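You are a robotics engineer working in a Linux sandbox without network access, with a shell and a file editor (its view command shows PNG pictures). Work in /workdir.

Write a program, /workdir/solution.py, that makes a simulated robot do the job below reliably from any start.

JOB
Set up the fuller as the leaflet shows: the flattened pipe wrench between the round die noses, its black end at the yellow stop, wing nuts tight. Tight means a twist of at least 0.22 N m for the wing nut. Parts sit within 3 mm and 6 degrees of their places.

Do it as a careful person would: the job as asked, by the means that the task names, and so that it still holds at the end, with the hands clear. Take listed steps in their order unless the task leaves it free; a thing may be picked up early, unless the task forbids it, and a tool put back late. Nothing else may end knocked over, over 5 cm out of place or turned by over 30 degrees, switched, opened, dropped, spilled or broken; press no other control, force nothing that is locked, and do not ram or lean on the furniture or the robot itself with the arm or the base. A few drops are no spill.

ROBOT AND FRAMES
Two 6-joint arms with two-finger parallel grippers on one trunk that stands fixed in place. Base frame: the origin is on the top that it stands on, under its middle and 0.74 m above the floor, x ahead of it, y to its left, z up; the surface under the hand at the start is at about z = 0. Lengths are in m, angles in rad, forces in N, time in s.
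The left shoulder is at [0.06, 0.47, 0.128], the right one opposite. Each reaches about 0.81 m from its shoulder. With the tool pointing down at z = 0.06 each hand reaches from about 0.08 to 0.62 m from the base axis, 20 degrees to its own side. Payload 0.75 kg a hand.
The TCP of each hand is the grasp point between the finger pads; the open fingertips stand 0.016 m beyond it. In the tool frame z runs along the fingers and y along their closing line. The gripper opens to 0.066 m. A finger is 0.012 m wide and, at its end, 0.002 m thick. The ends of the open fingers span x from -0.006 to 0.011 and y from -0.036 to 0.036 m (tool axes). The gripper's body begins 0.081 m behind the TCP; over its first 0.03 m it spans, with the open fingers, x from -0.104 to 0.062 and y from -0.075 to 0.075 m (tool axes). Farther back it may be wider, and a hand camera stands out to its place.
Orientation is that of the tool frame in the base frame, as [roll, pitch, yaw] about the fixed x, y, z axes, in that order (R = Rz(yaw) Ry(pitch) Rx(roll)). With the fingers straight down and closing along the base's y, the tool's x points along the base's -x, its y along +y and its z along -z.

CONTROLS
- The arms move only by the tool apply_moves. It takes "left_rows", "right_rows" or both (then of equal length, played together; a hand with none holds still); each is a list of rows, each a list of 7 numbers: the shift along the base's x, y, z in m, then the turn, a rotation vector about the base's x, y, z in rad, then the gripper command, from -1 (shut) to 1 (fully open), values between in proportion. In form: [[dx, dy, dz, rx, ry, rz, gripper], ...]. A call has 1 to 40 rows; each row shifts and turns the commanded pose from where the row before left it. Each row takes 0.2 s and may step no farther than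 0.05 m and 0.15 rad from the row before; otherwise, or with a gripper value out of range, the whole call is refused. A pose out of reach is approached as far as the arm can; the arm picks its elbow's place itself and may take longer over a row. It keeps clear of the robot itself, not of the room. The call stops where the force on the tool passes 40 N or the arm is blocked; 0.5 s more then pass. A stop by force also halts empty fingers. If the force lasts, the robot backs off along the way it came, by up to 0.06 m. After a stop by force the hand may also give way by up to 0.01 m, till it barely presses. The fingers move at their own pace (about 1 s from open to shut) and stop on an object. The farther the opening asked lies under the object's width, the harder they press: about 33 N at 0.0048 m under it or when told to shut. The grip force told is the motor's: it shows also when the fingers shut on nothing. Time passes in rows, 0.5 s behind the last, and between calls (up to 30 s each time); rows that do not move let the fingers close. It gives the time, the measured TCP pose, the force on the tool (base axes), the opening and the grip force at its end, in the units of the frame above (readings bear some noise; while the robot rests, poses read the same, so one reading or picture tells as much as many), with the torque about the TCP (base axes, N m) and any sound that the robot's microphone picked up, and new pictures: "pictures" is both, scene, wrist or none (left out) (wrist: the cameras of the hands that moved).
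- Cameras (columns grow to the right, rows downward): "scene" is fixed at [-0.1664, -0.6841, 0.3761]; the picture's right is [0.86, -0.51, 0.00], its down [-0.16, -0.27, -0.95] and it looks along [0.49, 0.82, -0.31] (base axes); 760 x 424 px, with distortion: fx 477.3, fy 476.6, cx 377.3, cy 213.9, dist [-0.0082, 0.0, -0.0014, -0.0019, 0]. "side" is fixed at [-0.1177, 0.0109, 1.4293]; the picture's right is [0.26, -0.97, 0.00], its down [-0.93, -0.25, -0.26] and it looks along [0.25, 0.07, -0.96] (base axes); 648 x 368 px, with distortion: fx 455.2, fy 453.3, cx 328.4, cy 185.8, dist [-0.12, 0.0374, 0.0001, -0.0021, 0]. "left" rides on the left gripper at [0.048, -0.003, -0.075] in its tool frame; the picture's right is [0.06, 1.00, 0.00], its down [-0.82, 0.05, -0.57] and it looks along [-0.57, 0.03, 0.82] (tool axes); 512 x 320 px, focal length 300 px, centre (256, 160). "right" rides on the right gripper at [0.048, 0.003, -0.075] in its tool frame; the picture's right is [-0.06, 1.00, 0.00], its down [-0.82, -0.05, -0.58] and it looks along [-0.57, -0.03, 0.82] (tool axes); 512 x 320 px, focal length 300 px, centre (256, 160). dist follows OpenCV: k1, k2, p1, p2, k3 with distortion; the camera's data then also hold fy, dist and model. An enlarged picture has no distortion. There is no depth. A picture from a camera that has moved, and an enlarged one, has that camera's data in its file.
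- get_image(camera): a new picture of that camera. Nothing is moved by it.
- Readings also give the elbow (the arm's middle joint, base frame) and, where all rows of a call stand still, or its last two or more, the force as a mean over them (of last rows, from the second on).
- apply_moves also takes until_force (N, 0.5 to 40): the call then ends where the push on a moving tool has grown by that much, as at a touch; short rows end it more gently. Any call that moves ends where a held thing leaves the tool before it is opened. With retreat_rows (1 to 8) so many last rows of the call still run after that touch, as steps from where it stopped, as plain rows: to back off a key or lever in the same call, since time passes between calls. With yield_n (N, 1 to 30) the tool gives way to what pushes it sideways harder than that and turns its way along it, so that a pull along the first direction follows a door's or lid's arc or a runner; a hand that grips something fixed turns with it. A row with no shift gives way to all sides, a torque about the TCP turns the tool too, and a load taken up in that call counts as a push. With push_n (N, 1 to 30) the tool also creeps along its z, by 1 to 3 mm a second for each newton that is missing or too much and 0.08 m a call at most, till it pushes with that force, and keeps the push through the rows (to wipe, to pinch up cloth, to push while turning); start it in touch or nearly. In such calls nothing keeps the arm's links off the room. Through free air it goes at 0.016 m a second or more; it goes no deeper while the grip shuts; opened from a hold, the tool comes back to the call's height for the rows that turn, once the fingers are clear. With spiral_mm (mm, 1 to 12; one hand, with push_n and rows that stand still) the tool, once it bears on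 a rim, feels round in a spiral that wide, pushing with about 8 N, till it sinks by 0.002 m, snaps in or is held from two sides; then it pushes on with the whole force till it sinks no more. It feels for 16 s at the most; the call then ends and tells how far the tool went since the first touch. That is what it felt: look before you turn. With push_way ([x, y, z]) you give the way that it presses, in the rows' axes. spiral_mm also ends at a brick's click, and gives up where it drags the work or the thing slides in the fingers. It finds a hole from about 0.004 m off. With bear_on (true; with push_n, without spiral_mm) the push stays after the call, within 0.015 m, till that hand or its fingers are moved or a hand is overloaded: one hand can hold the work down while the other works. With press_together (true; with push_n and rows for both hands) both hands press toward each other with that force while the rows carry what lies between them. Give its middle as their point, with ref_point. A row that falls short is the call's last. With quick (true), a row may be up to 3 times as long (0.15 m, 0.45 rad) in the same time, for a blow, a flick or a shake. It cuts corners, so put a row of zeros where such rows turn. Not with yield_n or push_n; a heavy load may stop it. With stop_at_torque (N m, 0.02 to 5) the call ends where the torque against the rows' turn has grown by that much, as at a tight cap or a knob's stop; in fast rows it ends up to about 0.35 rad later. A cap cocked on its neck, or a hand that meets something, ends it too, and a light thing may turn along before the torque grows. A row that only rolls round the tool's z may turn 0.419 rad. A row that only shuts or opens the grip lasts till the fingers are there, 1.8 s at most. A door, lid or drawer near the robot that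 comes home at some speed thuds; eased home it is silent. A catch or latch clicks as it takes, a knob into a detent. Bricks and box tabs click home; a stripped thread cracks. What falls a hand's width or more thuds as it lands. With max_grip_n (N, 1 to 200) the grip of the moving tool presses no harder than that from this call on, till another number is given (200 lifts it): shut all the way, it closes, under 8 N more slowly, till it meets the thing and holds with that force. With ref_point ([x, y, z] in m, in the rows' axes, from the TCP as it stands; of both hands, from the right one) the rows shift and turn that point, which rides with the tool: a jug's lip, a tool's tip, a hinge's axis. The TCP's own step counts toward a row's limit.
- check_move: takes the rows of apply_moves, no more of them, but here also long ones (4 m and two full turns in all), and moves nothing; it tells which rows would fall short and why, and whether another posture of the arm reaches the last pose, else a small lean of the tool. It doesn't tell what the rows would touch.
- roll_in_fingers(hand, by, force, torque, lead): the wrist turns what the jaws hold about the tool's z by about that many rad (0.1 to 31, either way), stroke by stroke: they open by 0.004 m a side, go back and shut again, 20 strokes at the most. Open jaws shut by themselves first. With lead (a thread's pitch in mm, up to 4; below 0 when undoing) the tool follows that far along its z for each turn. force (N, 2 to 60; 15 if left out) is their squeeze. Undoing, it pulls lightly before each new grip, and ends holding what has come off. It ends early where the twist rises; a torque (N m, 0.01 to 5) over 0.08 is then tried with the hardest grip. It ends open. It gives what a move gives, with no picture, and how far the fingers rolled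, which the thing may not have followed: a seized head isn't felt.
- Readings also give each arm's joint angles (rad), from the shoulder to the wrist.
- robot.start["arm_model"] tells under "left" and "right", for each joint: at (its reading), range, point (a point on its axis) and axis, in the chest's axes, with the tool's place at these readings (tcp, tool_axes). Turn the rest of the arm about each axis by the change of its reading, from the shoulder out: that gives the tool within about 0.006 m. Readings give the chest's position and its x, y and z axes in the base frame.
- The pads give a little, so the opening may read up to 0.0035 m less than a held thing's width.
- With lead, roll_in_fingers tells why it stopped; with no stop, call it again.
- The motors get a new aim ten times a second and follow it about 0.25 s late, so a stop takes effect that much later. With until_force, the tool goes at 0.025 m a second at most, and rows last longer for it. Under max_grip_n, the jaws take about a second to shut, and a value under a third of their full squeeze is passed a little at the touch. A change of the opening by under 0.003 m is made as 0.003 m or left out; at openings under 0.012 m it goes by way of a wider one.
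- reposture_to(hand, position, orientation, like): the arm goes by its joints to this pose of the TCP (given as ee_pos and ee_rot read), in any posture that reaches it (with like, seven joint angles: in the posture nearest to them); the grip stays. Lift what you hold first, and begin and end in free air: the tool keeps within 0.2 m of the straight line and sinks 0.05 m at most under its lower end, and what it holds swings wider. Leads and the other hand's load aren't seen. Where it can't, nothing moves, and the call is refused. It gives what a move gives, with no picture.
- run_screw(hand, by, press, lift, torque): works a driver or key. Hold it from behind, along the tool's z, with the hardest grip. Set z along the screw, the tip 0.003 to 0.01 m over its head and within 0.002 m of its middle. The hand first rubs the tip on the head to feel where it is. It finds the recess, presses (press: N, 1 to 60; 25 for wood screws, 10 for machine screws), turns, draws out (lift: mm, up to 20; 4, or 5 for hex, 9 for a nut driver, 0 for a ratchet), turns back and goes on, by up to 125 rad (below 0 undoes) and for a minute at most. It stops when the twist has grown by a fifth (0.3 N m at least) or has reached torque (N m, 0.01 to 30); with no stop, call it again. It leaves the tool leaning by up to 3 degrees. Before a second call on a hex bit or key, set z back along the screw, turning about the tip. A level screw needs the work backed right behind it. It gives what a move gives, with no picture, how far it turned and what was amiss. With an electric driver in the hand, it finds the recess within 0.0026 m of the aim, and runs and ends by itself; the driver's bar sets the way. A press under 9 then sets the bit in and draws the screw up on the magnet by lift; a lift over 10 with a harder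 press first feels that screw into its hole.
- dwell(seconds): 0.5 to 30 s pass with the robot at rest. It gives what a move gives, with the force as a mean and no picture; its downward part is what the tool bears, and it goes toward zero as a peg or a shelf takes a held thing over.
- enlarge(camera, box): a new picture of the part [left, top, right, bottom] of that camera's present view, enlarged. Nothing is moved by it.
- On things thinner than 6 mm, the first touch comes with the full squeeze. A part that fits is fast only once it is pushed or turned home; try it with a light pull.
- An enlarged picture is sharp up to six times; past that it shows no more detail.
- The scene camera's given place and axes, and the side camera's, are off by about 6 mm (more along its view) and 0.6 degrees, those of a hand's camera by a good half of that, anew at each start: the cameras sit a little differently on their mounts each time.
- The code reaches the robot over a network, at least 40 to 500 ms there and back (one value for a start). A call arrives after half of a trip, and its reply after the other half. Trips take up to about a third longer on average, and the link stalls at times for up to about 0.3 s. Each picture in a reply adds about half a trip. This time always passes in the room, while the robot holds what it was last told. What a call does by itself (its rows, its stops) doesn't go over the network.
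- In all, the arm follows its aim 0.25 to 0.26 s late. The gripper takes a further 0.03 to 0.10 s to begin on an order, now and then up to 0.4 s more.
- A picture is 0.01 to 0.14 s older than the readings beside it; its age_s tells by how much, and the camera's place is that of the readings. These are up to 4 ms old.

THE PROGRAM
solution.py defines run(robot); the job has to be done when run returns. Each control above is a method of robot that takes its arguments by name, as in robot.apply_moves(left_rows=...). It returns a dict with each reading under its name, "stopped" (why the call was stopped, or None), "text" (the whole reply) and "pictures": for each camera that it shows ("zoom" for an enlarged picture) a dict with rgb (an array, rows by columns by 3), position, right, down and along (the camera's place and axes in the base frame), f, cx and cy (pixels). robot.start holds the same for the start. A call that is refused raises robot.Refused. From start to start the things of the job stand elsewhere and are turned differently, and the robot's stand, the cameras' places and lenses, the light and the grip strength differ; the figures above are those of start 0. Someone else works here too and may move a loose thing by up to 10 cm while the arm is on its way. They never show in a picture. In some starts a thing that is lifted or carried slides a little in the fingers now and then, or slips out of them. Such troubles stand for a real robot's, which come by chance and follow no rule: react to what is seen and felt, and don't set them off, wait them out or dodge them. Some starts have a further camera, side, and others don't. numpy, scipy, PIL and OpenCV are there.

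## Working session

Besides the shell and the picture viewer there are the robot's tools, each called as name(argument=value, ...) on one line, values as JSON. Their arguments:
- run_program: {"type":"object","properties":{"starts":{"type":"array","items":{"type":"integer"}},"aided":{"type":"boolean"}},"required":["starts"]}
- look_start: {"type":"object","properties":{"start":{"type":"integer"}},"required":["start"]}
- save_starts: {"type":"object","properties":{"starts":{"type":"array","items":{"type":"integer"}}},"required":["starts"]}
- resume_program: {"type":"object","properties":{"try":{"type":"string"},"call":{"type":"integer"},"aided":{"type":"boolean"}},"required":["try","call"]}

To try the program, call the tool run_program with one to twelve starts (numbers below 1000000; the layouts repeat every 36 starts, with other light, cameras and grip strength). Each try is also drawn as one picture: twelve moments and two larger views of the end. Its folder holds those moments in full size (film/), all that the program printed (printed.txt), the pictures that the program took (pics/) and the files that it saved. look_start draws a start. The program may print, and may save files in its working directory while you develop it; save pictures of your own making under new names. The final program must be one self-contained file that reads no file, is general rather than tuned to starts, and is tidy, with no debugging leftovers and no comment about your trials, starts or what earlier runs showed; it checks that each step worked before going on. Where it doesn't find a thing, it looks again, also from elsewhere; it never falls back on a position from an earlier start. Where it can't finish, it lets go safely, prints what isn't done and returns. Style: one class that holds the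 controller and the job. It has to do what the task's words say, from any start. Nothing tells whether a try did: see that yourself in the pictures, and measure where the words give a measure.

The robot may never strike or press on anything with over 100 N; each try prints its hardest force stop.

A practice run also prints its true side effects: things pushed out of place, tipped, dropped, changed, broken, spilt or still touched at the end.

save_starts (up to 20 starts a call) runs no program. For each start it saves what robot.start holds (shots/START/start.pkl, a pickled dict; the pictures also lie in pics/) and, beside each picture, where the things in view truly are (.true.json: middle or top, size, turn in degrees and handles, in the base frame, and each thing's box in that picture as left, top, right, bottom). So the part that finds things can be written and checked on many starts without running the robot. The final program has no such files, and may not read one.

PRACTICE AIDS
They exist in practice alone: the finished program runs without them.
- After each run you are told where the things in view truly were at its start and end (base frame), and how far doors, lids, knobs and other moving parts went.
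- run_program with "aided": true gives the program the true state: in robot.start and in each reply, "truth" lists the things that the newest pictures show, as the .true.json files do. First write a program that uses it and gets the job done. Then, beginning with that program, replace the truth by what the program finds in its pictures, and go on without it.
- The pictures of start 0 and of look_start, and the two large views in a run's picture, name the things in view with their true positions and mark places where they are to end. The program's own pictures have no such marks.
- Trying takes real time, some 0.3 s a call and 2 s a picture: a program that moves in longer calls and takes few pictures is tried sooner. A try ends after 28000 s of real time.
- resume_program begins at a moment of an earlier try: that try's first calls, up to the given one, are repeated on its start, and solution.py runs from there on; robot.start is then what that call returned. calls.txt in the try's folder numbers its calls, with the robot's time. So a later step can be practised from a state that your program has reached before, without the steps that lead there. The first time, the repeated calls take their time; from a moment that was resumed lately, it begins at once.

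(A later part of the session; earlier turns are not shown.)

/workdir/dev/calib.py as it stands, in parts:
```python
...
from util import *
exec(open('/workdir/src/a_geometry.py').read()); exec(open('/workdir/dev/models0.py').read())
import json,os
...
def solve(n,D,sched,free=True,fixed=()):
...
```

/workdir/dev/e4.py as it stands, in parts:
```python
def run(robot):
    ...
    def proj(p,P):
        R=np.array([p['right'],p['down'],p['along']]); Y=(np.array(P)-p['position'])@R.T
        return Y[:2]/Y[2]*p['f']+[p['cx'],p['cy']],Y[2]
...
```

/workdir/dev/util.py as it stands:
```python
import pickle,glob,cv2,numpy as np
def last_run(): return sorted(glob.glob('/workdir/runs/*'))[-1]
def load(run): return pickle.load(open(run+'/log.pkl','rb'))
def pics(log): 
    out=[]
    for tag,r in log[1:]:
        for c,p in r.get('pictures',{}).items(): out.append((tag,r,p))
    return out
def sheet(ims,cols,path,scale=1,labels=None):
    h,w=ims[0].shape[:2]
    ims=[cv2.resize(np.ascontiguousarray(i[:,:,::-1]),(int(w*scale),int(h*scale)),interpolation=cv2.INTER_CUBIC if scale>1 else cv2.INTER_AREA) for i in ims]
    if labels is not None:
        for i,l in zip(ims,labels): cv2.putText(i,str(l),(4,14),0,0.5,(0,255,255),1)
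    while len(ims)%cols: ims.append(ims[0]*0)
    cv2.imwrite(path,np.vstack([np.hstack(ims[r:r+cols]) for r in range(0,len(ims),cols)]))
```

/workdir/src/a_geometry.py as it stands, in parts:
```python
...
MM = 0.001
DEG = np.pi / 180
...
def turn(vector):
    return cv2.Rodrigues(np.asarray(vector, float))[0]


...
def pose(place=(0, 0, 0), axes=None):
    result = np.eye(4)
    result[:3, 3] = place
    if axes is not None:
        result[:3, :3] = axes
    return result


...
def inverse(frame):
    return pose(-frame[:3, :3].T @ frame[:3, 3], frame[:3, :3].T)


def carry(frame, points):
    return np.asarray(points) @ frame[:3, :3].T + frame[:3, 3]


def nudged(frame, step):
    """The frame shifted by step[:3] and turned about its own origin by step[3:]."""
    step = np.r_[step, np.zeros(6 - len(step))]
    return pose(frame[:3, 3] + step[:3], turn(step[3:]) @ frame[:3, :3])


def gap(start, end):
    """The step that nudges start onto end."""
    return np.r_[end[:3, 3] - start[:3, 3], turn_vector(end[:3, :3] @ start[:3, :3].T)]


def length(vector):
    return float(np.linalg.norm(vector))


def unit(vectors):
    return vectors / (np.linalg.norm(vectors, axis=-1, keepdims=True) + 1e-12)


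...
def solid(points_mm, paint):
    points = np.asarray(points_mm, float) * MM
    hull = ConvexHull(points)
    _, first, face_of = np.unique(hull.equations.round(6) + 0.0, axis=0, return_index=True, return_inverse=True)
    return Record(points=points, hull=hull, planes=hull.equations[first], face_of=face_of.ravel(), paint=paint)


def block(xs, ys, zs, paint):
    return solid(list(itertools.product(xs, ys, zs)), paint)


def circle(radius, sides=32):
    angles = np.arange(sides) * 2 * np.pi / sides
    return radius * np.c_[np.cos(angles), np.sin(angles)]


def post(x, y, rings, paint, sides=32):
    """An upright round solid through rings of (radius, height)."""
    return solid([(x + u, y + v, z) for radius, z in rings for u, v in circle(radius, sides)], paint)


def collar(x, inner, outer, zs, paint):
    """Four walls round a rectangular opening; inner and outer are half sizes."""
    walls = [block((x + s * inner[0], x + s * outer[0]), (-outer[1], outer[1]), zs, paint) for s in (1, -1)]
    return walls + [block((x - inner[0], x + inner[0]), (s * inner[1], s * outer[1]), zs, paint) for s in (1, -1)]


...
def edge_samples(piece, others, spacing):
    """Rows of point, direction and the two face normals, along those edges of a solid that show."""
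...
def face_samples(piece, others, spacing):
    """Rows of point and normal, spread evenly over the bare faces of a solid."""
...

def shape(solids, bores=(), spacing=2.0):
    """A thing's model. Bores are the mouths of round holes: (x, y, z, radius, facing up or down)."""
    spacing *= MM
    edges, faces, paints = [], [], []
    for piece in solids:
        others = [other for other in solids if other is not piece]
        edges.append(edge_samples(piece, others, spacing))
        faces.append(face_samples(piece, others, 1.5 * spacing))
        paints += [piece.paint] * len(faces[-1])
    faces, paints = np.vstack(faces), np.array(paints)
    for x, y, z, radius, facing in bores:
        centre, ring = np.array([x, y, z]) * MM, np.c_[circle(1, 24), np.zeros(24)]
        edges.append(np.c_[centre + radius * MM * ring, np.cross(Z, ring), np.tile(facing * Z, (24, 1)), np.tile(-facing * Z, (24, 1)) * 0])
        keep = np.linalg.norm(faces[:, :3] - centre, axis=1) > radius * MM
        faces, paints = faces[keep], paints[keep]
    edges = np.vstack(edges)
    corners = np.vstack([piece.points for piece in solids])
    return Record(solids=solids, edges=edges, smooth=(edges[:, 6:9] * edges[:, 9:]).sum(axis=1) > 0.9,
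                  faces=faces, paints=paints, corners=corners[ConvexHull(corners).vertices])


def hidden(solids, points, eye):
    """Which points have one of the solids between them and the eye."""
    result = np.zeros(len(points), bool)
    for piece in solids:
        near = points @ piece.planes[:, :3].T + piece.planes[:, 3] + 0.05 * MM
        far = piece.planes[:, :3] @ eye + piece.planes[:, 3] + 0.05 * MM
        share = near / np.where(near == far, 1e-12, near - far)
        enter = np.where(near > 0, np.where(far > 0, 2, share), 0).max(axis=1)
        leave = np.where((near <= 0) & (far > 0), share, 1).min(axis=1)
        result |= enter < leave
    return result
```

View /tmp/a.png

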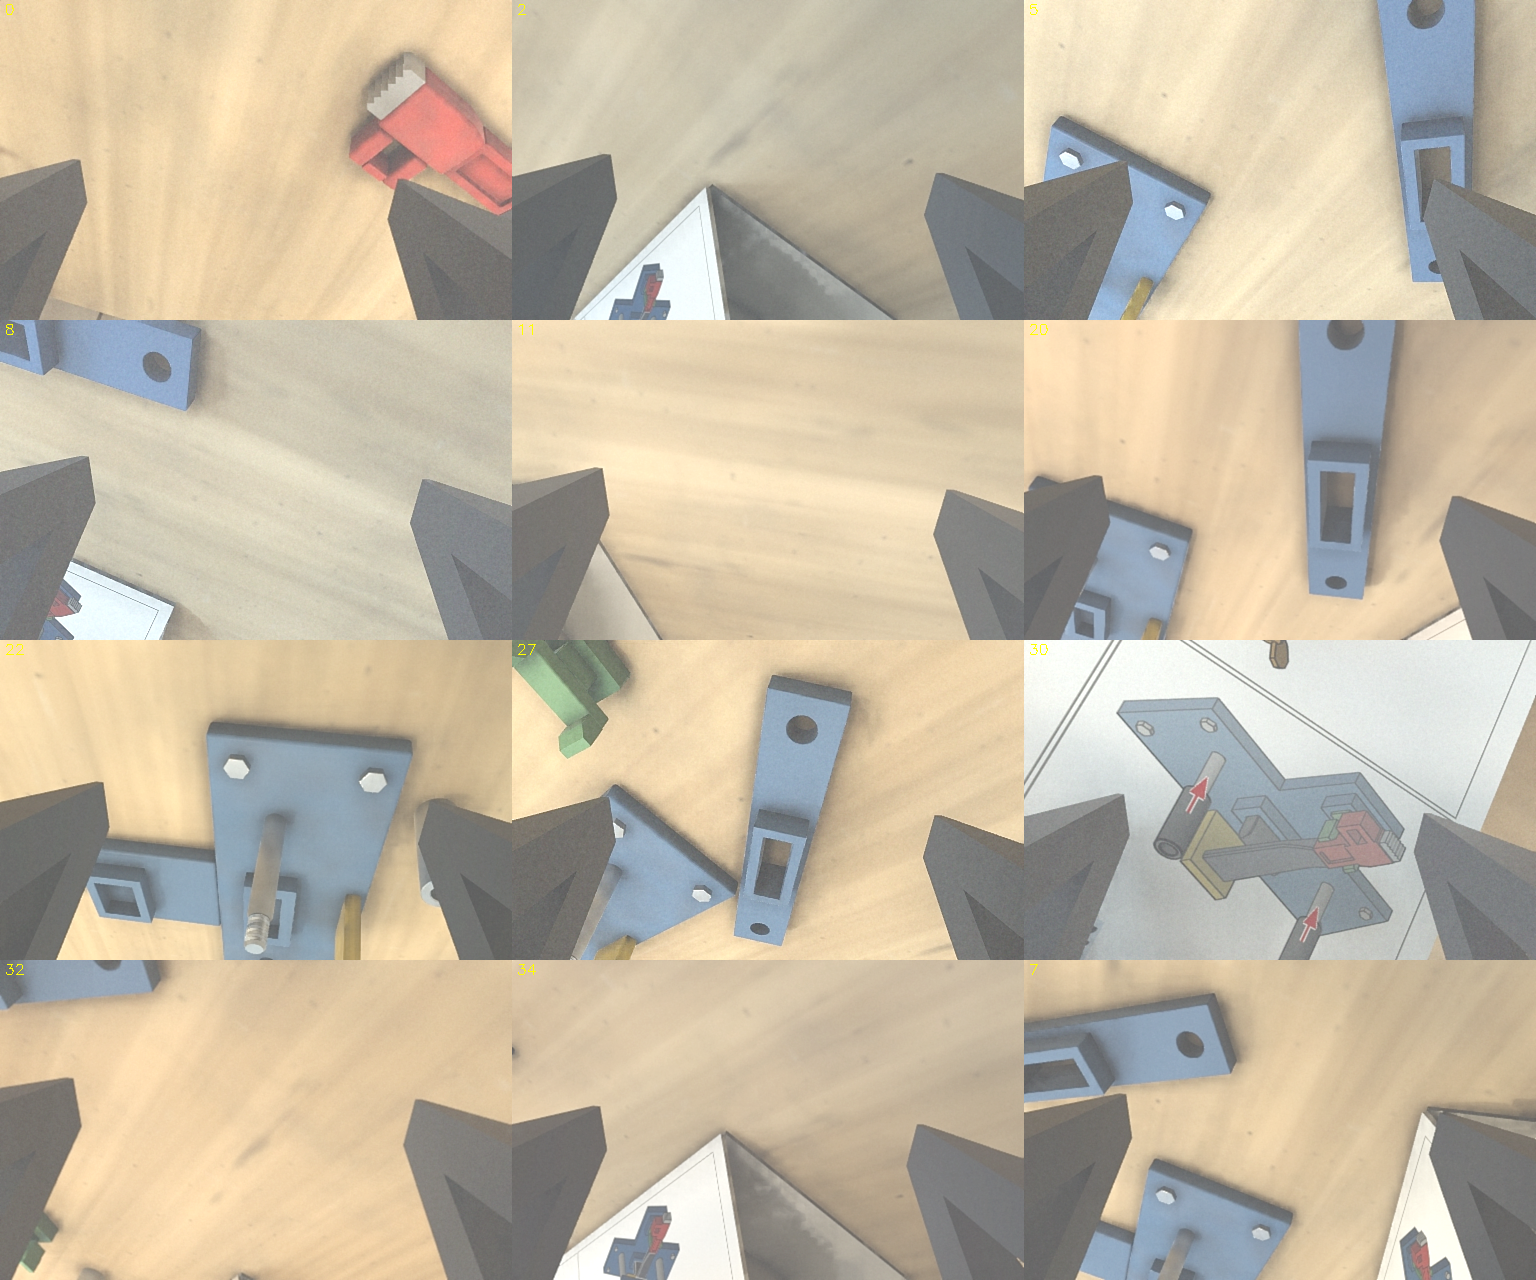

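View /tmp/b.png

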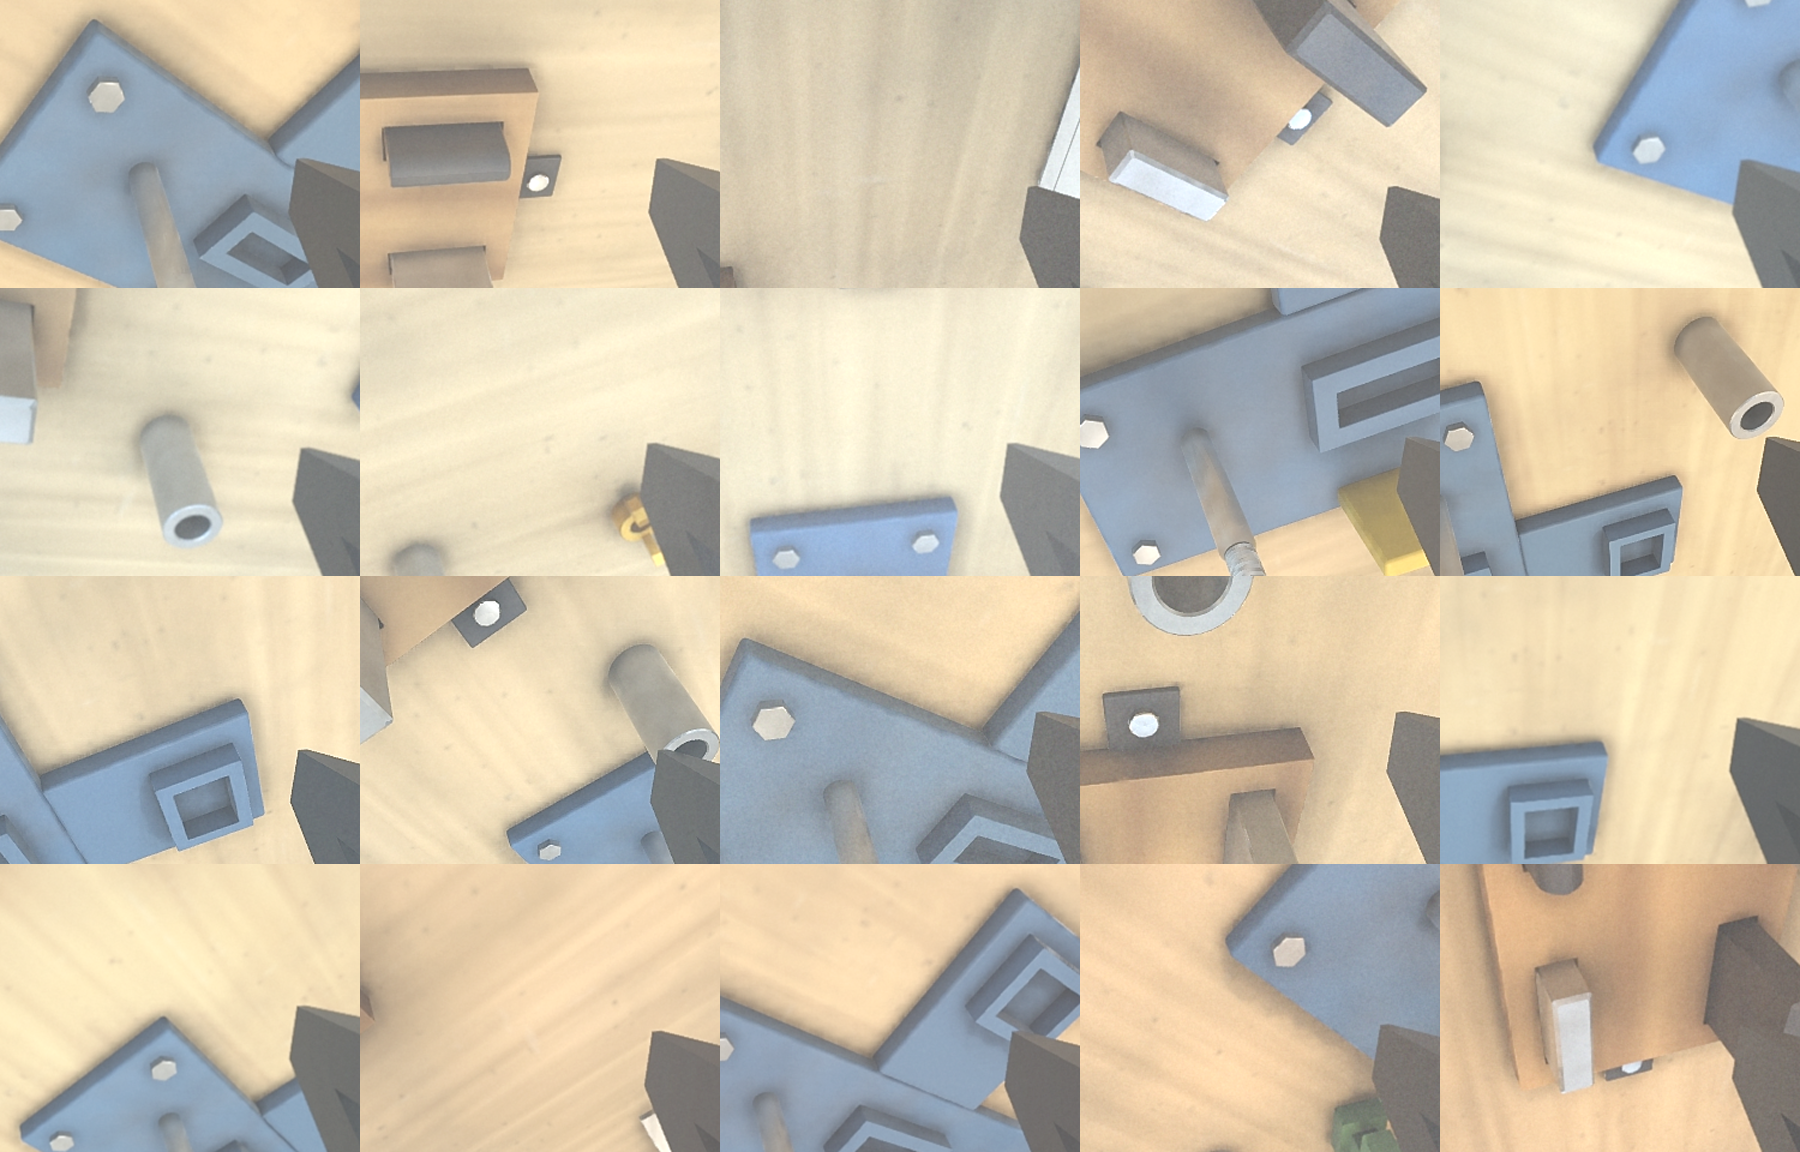

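```bash
cd /workdir; python3 - <<'E'
s=open('src/a_geometry.py').read()
old=s[s.index('def shape('):s.index('def hidden(')]
new='''def shape(solids, bores=(), spacing=2.0):
    """A thing's model. Bores are the mouths of round holes: (x, y, z, radius, 1 if facing up or else -1)."""
    spacing *= MM
    edges, faces = [], []
    for piece in solids:
        others = [other for other in solids if other is not piece]
        edges.append(np.insert(edge_samples(piece, others, spacing), 12, piece.paint, axis=1))
        faces.append(np.insert(face_samples(piece, others, 1.5 * spacing), 6, piece.paint, axis=1))
    faces, ring = np.vstack(faces), np.c_[circle(1, 24), np.zeros(24)]
    for x, y, z, radius, facing in bores:
        centre = np.array([x, y, z]) * MM
        edges.append(np.c_[centre + radius * MM * ring, np.cross(Z, ring), np.tile(facing * Z, (24, 1)), -ring, np.full(24, solids[0].paint)])
        faces = faces[np.linalg.norm(faces[:, :3] - centre, axis=1) > radius * MM]
    edges = np.vstack(edges)
    corners = np.vstack([piece.points for piece in solids])
    return Record(solids=solids, edges=edges, smooth=(edges[:, 6:9] * edges[:, 9:12]).sum(axis=1) > 0.9, faces=faces,
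                  corners=corners[ConvexHull(corners).vertices], middle=faces[:, :3].mean(axis=0))


'''
s=s.replace(old,new)
s=s.replace('''def length(vector):''','''def skew(vector):
    return np.cross(np.eye(3), vector)


def length(vector):''')
open('src/a_geometry.py','w').write(s)
E
cat > src/b_models.py <<'E'


# ---------------------------------------------------------------- the things, in mm, upright on z = 0

BLUE, YELLOW, GREEN, RED, BRASS, BLACK, STEEL, WOOD, PAPER = range(9)
BOTH = (1, -1)
STUD_Y, FRONT_POCKET_X = 75, -100


def base_shape():
    solids = [block((-34.4, 59.4), (-124.7, 124.7), (0, 12), BLUE), block((-127.2, -34.4), (-35, 35), (0, 12), BLUE),
              block((46.5, 55.3), (-21.7, 21.7), (12, 60.7), YELLOW)]
    solids += collar(0, (7.6, 22.6), (15.7, 30.7), (12, 24.2), BLUE)
    solids += collar(FRONT_POCKET_X, (12.6, 16.6), (18.7, 22.7), (12, 24.2), BLUE)
    for side in BOTH:
        solids += [post(0, side * STUD_Y, [(6, 12), (6, 77.2)], STEEL, 16), post(0, side * STUD_Y, [(4.7, 77.2), (4.7, 92.3)], STEEL, 16)]
        solids += [post(x, side * 110, [(6.3, 12), (6.3, 16.2)], STEEL, 6) for x in (-20, 44.8)]
    return shape(solids, spacing=4)


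def rack_shape():
    solids = [block((-54.7, 54.7), (-75, 75), (0, 16.8), WOOD)]
    solids += [block((-12, 12), (75 * side, 97 * side), (0, 3), BLACK) for side in BOTH]
    solids += [block((28, 42), (18, 62), (16.8, 68), STEEL), block((-42, -28), (-62, -18), (16.8, 38), STEEL)]
    return shape(solids, spacing=4)


def die_shape(height, nose_up):
    profile = [(7, 0), (-7, 0)] + [(7 * np.cos(a), height - 7 + 7 * np.sin(a)) for a in np.linspace(0, np.pi, 11)]
    return shape([solid([(x, 22 * side, z if nose_up else height - z) for x, z in profile for side in BOTH], BLACK)])


def rest_shape():
    solids = [block((-12, 12), (-16, 16), (0, 14), GREEN), block((-6.8, 6.8), (-7.8, 7.8), (14, 26.3), GREEN),
              block((-7, 7), (-21, 21), (26.3, 34), GREEN)]
    ear = [(13.5, 34), (21, 34), (21, 46), (17, 46), (13.5, 41)]
    return shape(solids + [solid([(x, side * y, z) for x in (7, -7) for y, z in ear], GREEN) for side in BOTH])


def wrench_shape():
    """The black end points to -x and the loop to +y."""
    def stretch(sections, paint):
        return solid([(x, side * half, z) for x, half, zs in sections for side in BOTH for z in zs], paint)
    solids = [stretch([(-108.5, 15, (0, 4.5)), (-29, 15, (0, 4.5))], BLACK), stretch([(-29, 15, (0, 4.5)), (17, 11.7, (0, 14))], BLACK),
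              block((17, 59), (-12, 12), (0, 14), RED), block((59, 100), (-13, 13), (0, 16), RED),
              block((100, 109), (-13, 13), (0, 16), STEEL), block((66, 74), (13, 35), (0, 16), RED),
              block((88, 96), (13, 35), (0, 16), RED), block((74, 88), (30, 35), (0, 16), RED)]
    return shape(solids, spacing=3)


def sleeve_shape():
    return shape([post(0, 0, [(11, 0), (11, 54)], STEEL)], [(0, 0, 54, 6.6, 1), (0, 0, 0, 6.6, -1)])


def guide_shape():
    solids = collar(0, (7.6, 22.6), (17, 90), (0, 12), BLUE) + collar(0, (7.6, 22.6), (12.8, 27.8), (12, 26), BLUE)
    return shape(solids, [(0, side * STUD_Y, z, 6.6, facing) for side in BOTH for z, facing in ((12, 1), (0, -1))], spacing=3)


def nut_shape():
    wing = [(7.3, 1.8), (16, 5.9), (22, 14), (21.9, 20), (19, 24), (14, 24), (7.5, 12.3)]
    wings = [solid([(side * x, y, z) for x, z in wing for y in (2.2, -2.2)], BRASS) for side in BOTH]
    return shape([post(0, 0, [(10.2, 0), (10.2, 11.7)], BRASS)] + wings, [(0, 0, 11.7, 5.5, 1), (0, 0, 0, 5.5, -1)], spacing=1.5)


# A finger in the tool frame, on the +y side of a shut gripper: its tapering body and the knuckle above it.
FINGER = [np.array([(9.6, 0, 14), (9.6, 2, 14), (-0.2, 0, 14), (-0.2, 2, 14),
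                    (22.5, 6.3, -50), (22.5, 29.8, -50), (-23.6, 6.3, -50), (-23.6, 29.8, -50)]) * MM,
          np.array(list(itertools.product((5, 28.3), (5.5, 36), (-49, -58)))) * MM]
# Its three outline edges as its camera sees them, running clockwise on the picture's right.
FINGER_LINES = np.array([[(9.64, 1.9, 14), (18.9, 21.9, -32)], [(-0.19, -0.09, 14), (9.64, -0.09, 14)],
                         [(-16.97, 4.6, -32), (-0.19, -0.09, 14)]]) * MM
E
cat > src/c_vision.py <<'E'


# ---------------------------------------------------------------- pictures

# Each paint against the table's colour: mean and spread of warmth, greenness and lightness (logarithms).
PAINTS = {BLUE: ((-1.05, 0.0, -0.45), (0.3, 0.12, 0.5)), YELLOW: ((0.65, 0.2, -0.2), (0.3, 0.15, 0.5)),
          GREEN: ((-0.4, 0.3, -0.6), (0.25, 0.13, 0.5)), RED: ((0.4, -0.5, -0.6), (0.3, 0.18, 0.5)),
          BRASS: ((0.45, 0.08, -0.3), (0.2, 0.12, 0.5)), BLACK: ((-0.45, -0.03, -0.9), (0.2, 0.1, 0.3)),
          STEEL: ((-0.35, -0.03, -0.2), (0.17, 0.08, 0.45)), WOOD: ((0.2, -0.07, -0.35), (0.15, 0.08, 0.3)),
          PAPER: ((-0.45, -0.03, 0.3), (0.15, 0.08, 0.25))}


def camera_of(picture):
    u, _, v = np.linalg.svd(np.c_[picture["right"], picture["down"], picture["along"]])
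    return pose(picture["position"], u @ v)


def project(view, points):
    """Pixels of points that are given in the camera's frame."""
    return points[..., :2] / np.maximum(points[..., 2:], 0.005) * view.focal + view.centre


def rays(view, pixels):
    return np.c_[(pixels - view.centre) / view.focal, np.ones(len(pixels))] @ view.frame[:3, :3].T


def on_level(view, pixels, height):
    """Where the pixels' rays meet a level plane."""
    ways = rays(view, pixels)
    return view.frame[:3, 3] + ways * (height - view.frame[2, 3]) / np.minimum(ways[:, 2:], -0.02)


def sample(image, pixels):
    flat = pixels.reshape(-1, 2).astype(np.float32)
    padded = np.pad(flat, ((0, 1024 - len(flat) % 1024), (0, 0))).reshape(-1, 1024, 2)
    values = cv2.remap(image, padded, None, cv2.INTER_LINEAR).reshape(-1, *image.shape[2:])
    return values[:len(flat)].reshape(*pixels.shape[:-1], *image.shape[2:])


def finger_points(points, side, width):
    return (points + Y * width / 2) * (1, side, 1)


def make_view(picture, frame, mount, width, table):
    """A hand camera's picture, prepared for fitting. Mount is the camera's pose in the tool frame."""
    rgb = cv2.GaussianBlur(picture["rgb"].astype(np.float32), (0, 0), 0.8) / np.float32(table)
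    view = Record(rgb=rgb, focal=picture["f"], centre=np.array([picture["cx"], picture["cy"]]) - 0.5, frame=frame)
    free = np.ones(rgb.shape[:2], np.uint8)
    for side, points in itertools.product(BOTH, FINGER):
        pixels = project(view, carry(inverse(mount), finger_points(points, side, width)))
        cv2.fillConvexPoly(free, cv2.convexHull(pixels.round().astype(np.int32)), 0)
    view.free = cv2.erode(free, np.ones((5, 5), np.uint8), borderValue=0).astype(np.float32)
    red, green, blue = np.moveaxis(np.log(rgb + 0.01), 2, 0)
    view.tones = np.dstack([red - blue, green - (red + blue) / 2, (red + green + blue) / 3])
    view.likeness = np.dstack([1 / (1 + ((((view.tones - np.float32(mean)) / np.float32(spread)) ** 2).sum(axis=2) / 4) ** 3)
                               for mean, spread in PAINTS.values()])
    return view


def likeness(view, pixels, paints):
    """How well the picture matches each row's paint at that row's pixels."""
    result = np.zeros(pixels.shape[:-1], np.float32)
    for paint in np.unique(paints).astype(int):
        result[paints == paint] = sample(np.ascontiguousarray(view.likeness[..., paint]), pixels[paints == paint])
    return result


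def unhidden(view, model, frame, points, others):
    """Which of a model's points the view shows, with the fingers, the model itself and other things in the way."""
    seen = carry(inverse(view.frame) @ frame, points)
    shown = (seen[:, 2] > 0.02) & (sample(view.free, project(view, seen)) > 0.99)
    for other, place in [(model, frame)] + list(others):
        into = inverse(place)
        shown[shown] = ~hidden(other.solids, carry(into @ frame, points[shown]), carry(into, view.frame[:3, 3]))
    return shown


def outline(view, model, frame, others=()):
    """The edge samples that a view shows: their points and pixels, outward normals in the picture, and paints."""
    edges = model.edges
    to_eye = carry(inverse(frame), view.frame[:3, 3]) - edges[:, :3]
    first, second = (to_eye * edges[:, 6:9]).sum(axis=1) > 0, (to_eye * edges[:, 9:12]).sum(axis=1) > 0
    keep = np.where(model.smooth, first != second, first | second)
    keep[keep] = unhidden(view, model, frame, edges[keep, :3], others)
    edges, into = edges[keep], inverse(view.frame) @ frame
    pixels, ahead, outside = (project(view, carry(into, edges[:, :3] + 1e-4 * way))
                              for way in (0, edges[:, 3:6], edges[:, 6:9] + edges[:, 9:12]))
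    normals = unit(ahead - pixels)[:, ::-1] * (1, -1)
    normals *= np.where((normals * (outside - pixels)).sum(axis=1, keepdims=True) < 0, -1, 1)
    weights = np.clip(np.linalg.norm(ahead - pixels, axis=1) * model.spacing / 1e-4 / 4, 0.05, 1)
    return Record(points=edges[:, :3], pixels=pixels, normals=normals, paints=edges[:, 12], rim=(first != second)[keep], weights=weights)


def seek(view, line, reach):
    """For each edge sample, the offset (px) along its normal to the likeliest edge in the picture, and the trust in it."""
    steps = np.arange(-reach - 2, reach + 2.01, 0.5)
    pixels = line.pixels[:, None] + steps[:, None] * line.normals[:, None]
    along = line.normals[:, None, ::-1] * (1, -1)
    profile = sum(sample(view.rgb, pixels + shift * along) for shift in (-1.5, 0, 1.5)) / 3
    slope = np.linalg.norm(profile[:, 2:] - profile[:, :-2], axis=2)
    before, peak, after = slope[:, 2:-4], slope[:, 3:-3], slope[:, 4:-2]
    painted = likeness(view, pixels, line.paints)
    inner, outer = painted[:, :-8], painted[:, 8:]
    match = np.where(line.rim[:, None], inner * (1 - 0.6 * outer), 0.7 * np.maximum(inner, outer))
    trust = peak ** 2 / (peak ** 2 + 0.02 ** 2) * (0.2 + 0.8 * match) * (peak >= before) * (peak > after)
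    trust *= sample(view.free, pixels[:, 4:-4]) > 0.99
    best = (trust * np.exp(-0.5 * (steps[4:-4] / (0.6 * reach)) ** 2)).argmax(axis=1)
    rows = np.arange(len(best))
    before, peak, after = before[rows, best], peak[rows, best], after[rows, best]
    return steps[4:-4][best] + 0.25 * (before - after) / np.minimum(before - 2 * peak + after, -1e-9), trust[rows, best]


def pull(view, points, normals, pivot):
    """How far (px) points move along their normals for each part of a step of their thing about the pivot."""
    seen = carry(inverse(view.frame), points)
    slope = (np.c_[normals, -(normals * seen[:, :2]).sum(axis=1) / seen[:, 2]] * view.focal / seen[:, 2:]) @ view.frame[:3, :3].T
    return np.c_[slope, np.cross(points - pivot, slope)]


def spread_of(*sigmas):
    """The information matrix of independent errors."""
    return np.diag(1 / np.hstack(sigmas) ** 2)


def fit(view, model, frame, expected, prior, reaches=(6, 4, 3, 2, 2), others=()):
    """Pull a model from a first pose onto a view's edges, held by the prior to the pose that is expected."""
    seen, support, count = np.zeros((6, 6)), 0.0, 0.0
    for reach in reaches:
        line = outline(view, model, frame, others)
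        count = line.weights.sum()
        if count < 3:
            return Record(frame=frame, seen=np.zeros((6, 6)), support=0.0, count=count)
        offsets, trust = seek(view, line, reach)
        slopes = pull(view, carry(frame, line.points), line.normals, frame[:3, 3])
        noise = 1.0 + 0.25 * reach
        step = np.zeros(6)
        for scale in (0.6 * reach, 0.35 * reach, 0.3 * reach):
            misses = offsets - slopes @ step
            weights = line.weights * trust / (1 + (misses / scale) ** 2) ** 2 / noise ** 2
            seen = slopes.T @ (slopes * weights[:, None])
            step = np.linalg.solve(seen + prior, slopes.T @ (weights * offsets) + prior @ gap(frame, expected))
        frame = nudged(frame, step)
        support = (line.weights * trust * np.exp(-0.5 * (misses / 0.9) ** 2)).sum() / count
    return Record(frame=frame, seen=seen, support=support, count=count)


def coverage(view, model, frame, others=()):
    """The share of a model's shown faces that have their paint, and the share of its front that is shown."""
    to_eye = unit(carry(inverse(frame), view.frame[:3, 3]) - model.faces[:, :3])
    facing = (to_eye * model.faces[:, 3:6]).sum(axis=1)
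    faces, facing = model.faces[facing > 0], facing[facing > 0]
    shown = unhidden(view, model, frame, faces[:, :3], others)
    if not shown.any():
        return 0.0, 0.0
    pixels = project(view, carry(inverse(view.frame) @ frame, faces[shown, :3]))
    return np.average(likeness(view, pixels, faces[shown, 6]), weights=facing[shown]), facing[shown].sum() / facing.sum()


def slide(view, model, frame, reach, others=(), count=3):
    """Poses, best first, that lay the model on the picture when it is shifted across the view by up to reach px."""
    line = outline(view, model, frame, others)
    line = Record(**{name: values[::len(line.pixels) // 250 + 1] for name, values in vars(line).items()})
    if len(line.pixels) < 6:
        return [frame]
    step = max(1.5, reach / 15)
    offsets = np.arange(-reach, reach + step / 2, step)
    shifts = np.dstack(np.meshgrid(offsets, offsets))
    pixels = line.pixels[:, None, None] + shifts
    normals = line.normals[:, None, None] * step
    smooth = cv2.GaussianBlur(view.rgb, (0, 0), 0.4 * step)
    contrast = np.linalg.norm(sample(smooth, pixels + 0.7 * normals) - sample(smooth, pixels - 0.7 * normals), axis=-1)
    inner, outer = likeness(view, pixels - 1.2 * normals, line.paints), likeness(view, pixels + 1.2 * normals, line.paints)
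    match = np.where(line.rim[:, None, None], inner * (1 - 0.6 * outer), 0.7 * np.maximum(inner, outer))
    free = sample(view.free, pixels) * line.weights[:, None, None]
    scores = (free * contrast / (contrast + 0.06) * (0.2 + 0.8 * match)).sum(axis=0) / (free.sum(axis=0) + 0.3 * line.weights.sum())
    peaks = np.flatnonzero(scores.astype(np.float32) >= cv2.dilate(scores.astype(np.float32), np.ones((5, 5))))
    depth = carry(inverse(view.frame) @ frame, line.points)[:, 2].mean()
    return [nudged(frame, view.frame[:3, :2] @ shifts.reshape(-1, 2)[peak] * depth / view.focal)
            for peak in peaks[np.argsort(-scores.ravel()[peaks])[:count]]]


def fit_mount(pictures, mount, width):
    """The camera's true pose in the tool frame, from the outline of the open fingers in its pictures."""
    grey = cv2.GaussianBlur(np.mean([picture["rgb"].mean(axis=2) for picture in pictures], axis=0).astype(np.float32), (0, 0), 0.7)
    view = Record(focal=pictures[0]["f"], centre=np.array([pictures[0]["cx"], pictures[0]["cy"]]) - 0.5, frame=np.eye(4))
    shares = np.linspace(0.1, 0.9, 12)[:, None]
    lines = [(side, finger_points(a + shares * (b - a), side, width)) for side in BOTH for a, b in FINGER_LINES]
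    points, prior = np.vstack([line for _, line in lines]), spread_of([4 * MM] * 3, [0.3 * DEG] * 3)
    tool = inverse(mount)
    for reach in (36, 30, 20, 12, 8, 4, 3, 2):
        pixels = project(view, carry(tool, points))
        ends = pixels.reshape(len(lines), -1, 2)
        normals = np.repeat(unit(ends[:, -1] - ends[:, 0])[:, ::-1] * (1, -1) * [[side] for side, _ in lines], len(shares), axis=0)
        steps = np.arange(-reach, reach + 0.01, 0.25)
        places = pixels[:, None] + steps[:, None] * normals[:, None]
        profile, inside = sample(grey, places), sample(np.ones_like(grey), places) > 0.99
        rise = np.log((profile[:, 6:] + 1) / (profile[:, :-6] + 1)) * inside[:, 6:] * inside[:, :-6]
        rise = rise if reach > 4 else rise * (profile[:, 6:] + profile[:, :-6])
        offsets, found = steps[3:-3][rise.argmax(axis=1)], rise.max(axis=1) > 0.3 * np.median(rise.max(axis=1))
        slopes, step = pull(view, carry(tool, points), normals, np.zeros(3)), np.zeros(6)
        about_camera = np.r_[np.zeros(3), gap(tool, inverse(mount))[3:]]
        about_camera[:3] = (inverse(mount) @ inverse(tool))[:3, 3]
        for scale in (1.0, 0.4, 0.2, 0.1):
            weights = found / (1 + ((offsets - slopes @ step) / (scale * reach + 0.2)) ** 2) ** 2
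            step = np.linalg.solve(slopes.T @ (slopes * weights[:, None]) + prior, slopes.T @ (weights * offsets) + prior @ about_camera)
        tool = pose(step[:3], turn(step[3:])) @ tool
    return inverse(tool)
E
sed -i 's/corners=corners\[ConvexHull(corners).vertices\], middle=faces\[:, :3\].mean(axis=0))/corners=corners[ConvexHull(corners).vertices], middle=faces[:, :3].mean(axis=0), spacing=spacing)/' src/a_geometry.py
cat > dev/v.py <<'E'
import sys,time; sys.path.insert(0,'/workdir/dev')
from util import *
for f in('a_geometry','b_models','c_vision'): exec(compile(open(f'/workdir/src/{f}.py').read(),f,'exec'))
def tool_of(r,h): return pose(r[h+'_ee_pos'],Rotation.from_euler('xyz',r[h+'_ee_rot']).as_matrix())
def hand_pics(L,h): return [(tag,r,r['pictures'][h] if h in r['pictures'] else r['pictures']['zoom']) for tag,r in L[1:] if h in r.get('pictures',{}) or ('zoom' in r.get('pictures',{}) and r.get('hand')==h and tag[0]=='Z')]
def draw(view,items,sc=1,others=()):
    im=np.clip(255*(np.clip(view.rgb,0,9)*np.array([.72,.6,.44]))**0.8,0,255).astype(np.uint8); im=cv2.resize(im,None,fx=sc,fy=sc,interpolation=cv2.INTER_CUBIC)
    for m,T in items:
        for u in (outline(view,m,T,others).pixels+.5)*sc-.5: cv2.circle(im,(int(u[0]*16),int(u[1]*16)),8,(255,0,255),-1,cv2.LINE_AA,4)
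    return im
def setup(L,h):
    P=[x for x in hand_pics(L,h) if x[2]['f']<301 and x[1][h+'_width']>0.064]
    m0=inverse(tool_of(P[0][1],h))@camera_of(P[0][2]); m=fit_mount([p for _,_,p in P[:6]],m0,0.066)
    px=np.vstack([p['rgb'][:90:3,::3].reshape(-1,3) for _,_,p in P[:9]]).astype(float); k=(px[:,0]>px[:,2]*1.08)
    return m0,m,np.median(px[k],axis=0)
E
cat > /tmp/v1.py <<'E'
exec(open('/workdir/dev/v.py').read())
x,C=pickle.load(open('/workdir/dev/fing.pkl','rb'))
for s in (25,26,31):
    L=load(f'/workdir/runs/007_start{s}')
    for h in('left','right'):
        t=time.time(); m0,m,tab=setup(L,h); print(s,h,(gap(m0,m)*[1e3,1e3,1e3,57,57,57]).round(2),(gap(nudged(C[s,h],[0,0,-.002]),m)*[1e3,1e3,1e3,57,57,57]).round(2),tab,round(time.time()-t,2))
G=[]
for d in sorted(glob.glob('/workdir/runs/008*')):
    L=load(d)
    for h in('left','right'):
        m0,m,tab=setup(L,h); G.append(gap(m0,m)*[1e3,1e3,1e3,57,57,57]); print(d[-7:],h,G[-1].round(1),tab)
print(np.mean(G,0),np.std(G,0))
E
python3 /tmp/v1.py
```

```text
25 left [-2.06 -2.05  1.1  -0.12 -0.02  0.1 ] [-0.07  0.13  0.07  0.07  0.02  0.05] [150. 129.  95.] 0.04
25 right [-1.03  0.86 -1.35  0.09  0.01 -0.02] [ 0.07 -0.16  0.03 -0.07 -0.06 -0.07] [149. 129.  97.] 0.02
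26 left [ 0.91  0.01 -0.87 -0.06 -0.01 -0.03] [-0.    0.16 -0.1   0.09  0.03  0.06] [200. 169. 128.] 0.02
26 right [-1.47  3.44  0.65  0.07 -0.09  0.03] [-0.   -0.24 -0.24 -0.11  0.07 -0.09] [179. 146. 107.] 0.02
31 left [-0.26  0.57  1.75 -0.17  0.05  0.08] [ 0.08  0.17  0.04  0.09 -0.07  0.07] [163. 145. 107.] 0.02
31 right [ 2.29 -2.93  1.12 -0.04  0.05  0.19] [ 0.12 -0.13  0.01 -0.05 -0.1  -0.07] [170. 151. 117.] 0.02
_start0 left [ 4.1  2.2 -3.2 -0.1 -0.1 -0.1] [117. 104.  79.]
_start0 right [ 1.2  1.4 -1.4  0.1  0.   0.1] [173. 152. 115.]
start11 left [-0.4 -1.4  2.6  0.1  0.1 -0.2] [155. 134. 102.]
start11 right [ 1.  -4.9 -4.2 -0.1 -0.   0.3] [177. 150. 113.]
_start2 left [ 2.4 -1.9 -1.9 -0.1  0.1 -0. ] [124. 118. 100.]
_start2 right [ 5.  -0.7  1.1  0.1  0.   0. ] [137. 125. 104.]
start20 left [ 0.6  1.1  5.1 -0.   0.   0.1] [120. 103.  80.]
start20 right [ 4.5 -0.8 -3.1  0.3  0.1 -0.2] [128. 117.  94.]
start22 left [-0.2 -2.5 -2.7 -0.   0.2  0. ] [107.  93.  69.]
start22 right [-4.5  0.3  3.2 -0.  -0.1  0.1] [184. 159. 120.]
start27 left [ 3.4 -1.7 -1.  -0.1  0.   0.1] [153. 133. 102.]
start27 right [-0.4 -0.7 -6.4  0.1  0.1  0. ] [175. 157. 121.]
start30 left [  9.1  -0.3 -14.2   0.1   0.   -0.3] [112.  98.  78.]
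start30 right [ 0.8  2.3  1.4 -0.2  0.1  0.2] [142. 122.  96.]
start32 left [-4.4  3.  -1.1  0.1 -0.2 -0.1] [172. 142. 105.]
start32 right [ 2.1 -0.7 -1.   0.1  0.  -0.1] [163. 134. 101.]
start34 left [ 1.5  1.4 -4.9 -0.1 -0.   0. ] [124. 109.  89.]
start34 right [ 1.1  2.5 -4.6  0.2  0.  -0.1] [170. 150. 120.]
_start5 left [ 6.3 -1.2 -6.5  0.1  0.  -0.1] [143. 131. 107.]
_start5 right [ 1.6 -0.3 -1.8  0.1 -0.1 -0. ] [168. 160. 134.]
_start7 left [-0.2 -0.4 -7.8 -0.2  0.   0. ] [136. 118.  91.]
_start7 right [ 8.6 -1.7 -4.7  0.   0.1  0.1] [153. 133. 106.]
_start8 left [-0.7  0.5 -1.3  0.1 -0.  -0.4] [122. 113.  94.]
_start8 right [ 1.1  1.6 -2.6  0.1  0.  -0.1] [133. 125. 104.]
[ 1.81486001 -0.11318849 -2.53672295  0.01796194  0.0207163  -0.02064831] [3.24290953 1.80288774 3.91807606 0.12131852 0.07324636 0.15425109]
```

```bash
cd /workdir; cat > /tmp/v1.py <<'E'
exec(open('/workdir/dev/v.py').read())
ims=[]
for s,h in((30,'left'),(7,'right'),(5,'left'),(20,'left')):
    L=load(f'/workdir/runs/008_start{s}'); m0,m,tab=setup(L,h); P=hand_pics(L,h); p=P[2][2]; print(p['f'],p['cx'],p['cy'],[r[h+'_width'] for _,r,_ in P[:6]],m0[:3,3])
    v=make_view(p,np.eye(4),m,0.066,tab); im=draw(v,[],1.5); fr=cv2.resize(v.free,None,fx=1.5,fy=1.5); im[(fr>0.2)&(fr<0.8)]=(0,255,0)
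    for side in BOTH:
        for a,b in FINGER_LINES:
            for u in (project(v,carry(inverse(m),finger_points(a+np.linspace(0,1,15)[:,None]*(b-a),side,.066)))+.5)*1.5-.5: cv2.circle(im,(int(u[0]*16),int(u[1]*16)),16,(255,0,255),-1,cv2.LINE_AA,4)
    ims.append(im)
sheet(ims,2,'/tmp/a.png')
E
python3 /tmp/v1.py
```

```text
300.3 256.0 160.0 [0.066, 0.066, 0.066, 0.066, 0.066, 0.066] [ 0.04455597 -0.00143089 -0.06938738]
300.3 256.0 160.0 [0.066, 0.066, 0.066, 0.066, 0.066, 0.066] [ 0.04774155  0.00360491 -0.07413939]
300.3 256.0 160.0 [0.0659, 0.0659, 0.0659, 0.0659, 0.0659, 0.0659] [ 0.047457   -0.00197514 -0.07425491]
300.3 256.0 160.0 [0.066, 0.066, 0.066, 0.066, 0.066, 0.066] [ 0.04717267 -0.00305438 -0.0745803 ]
```

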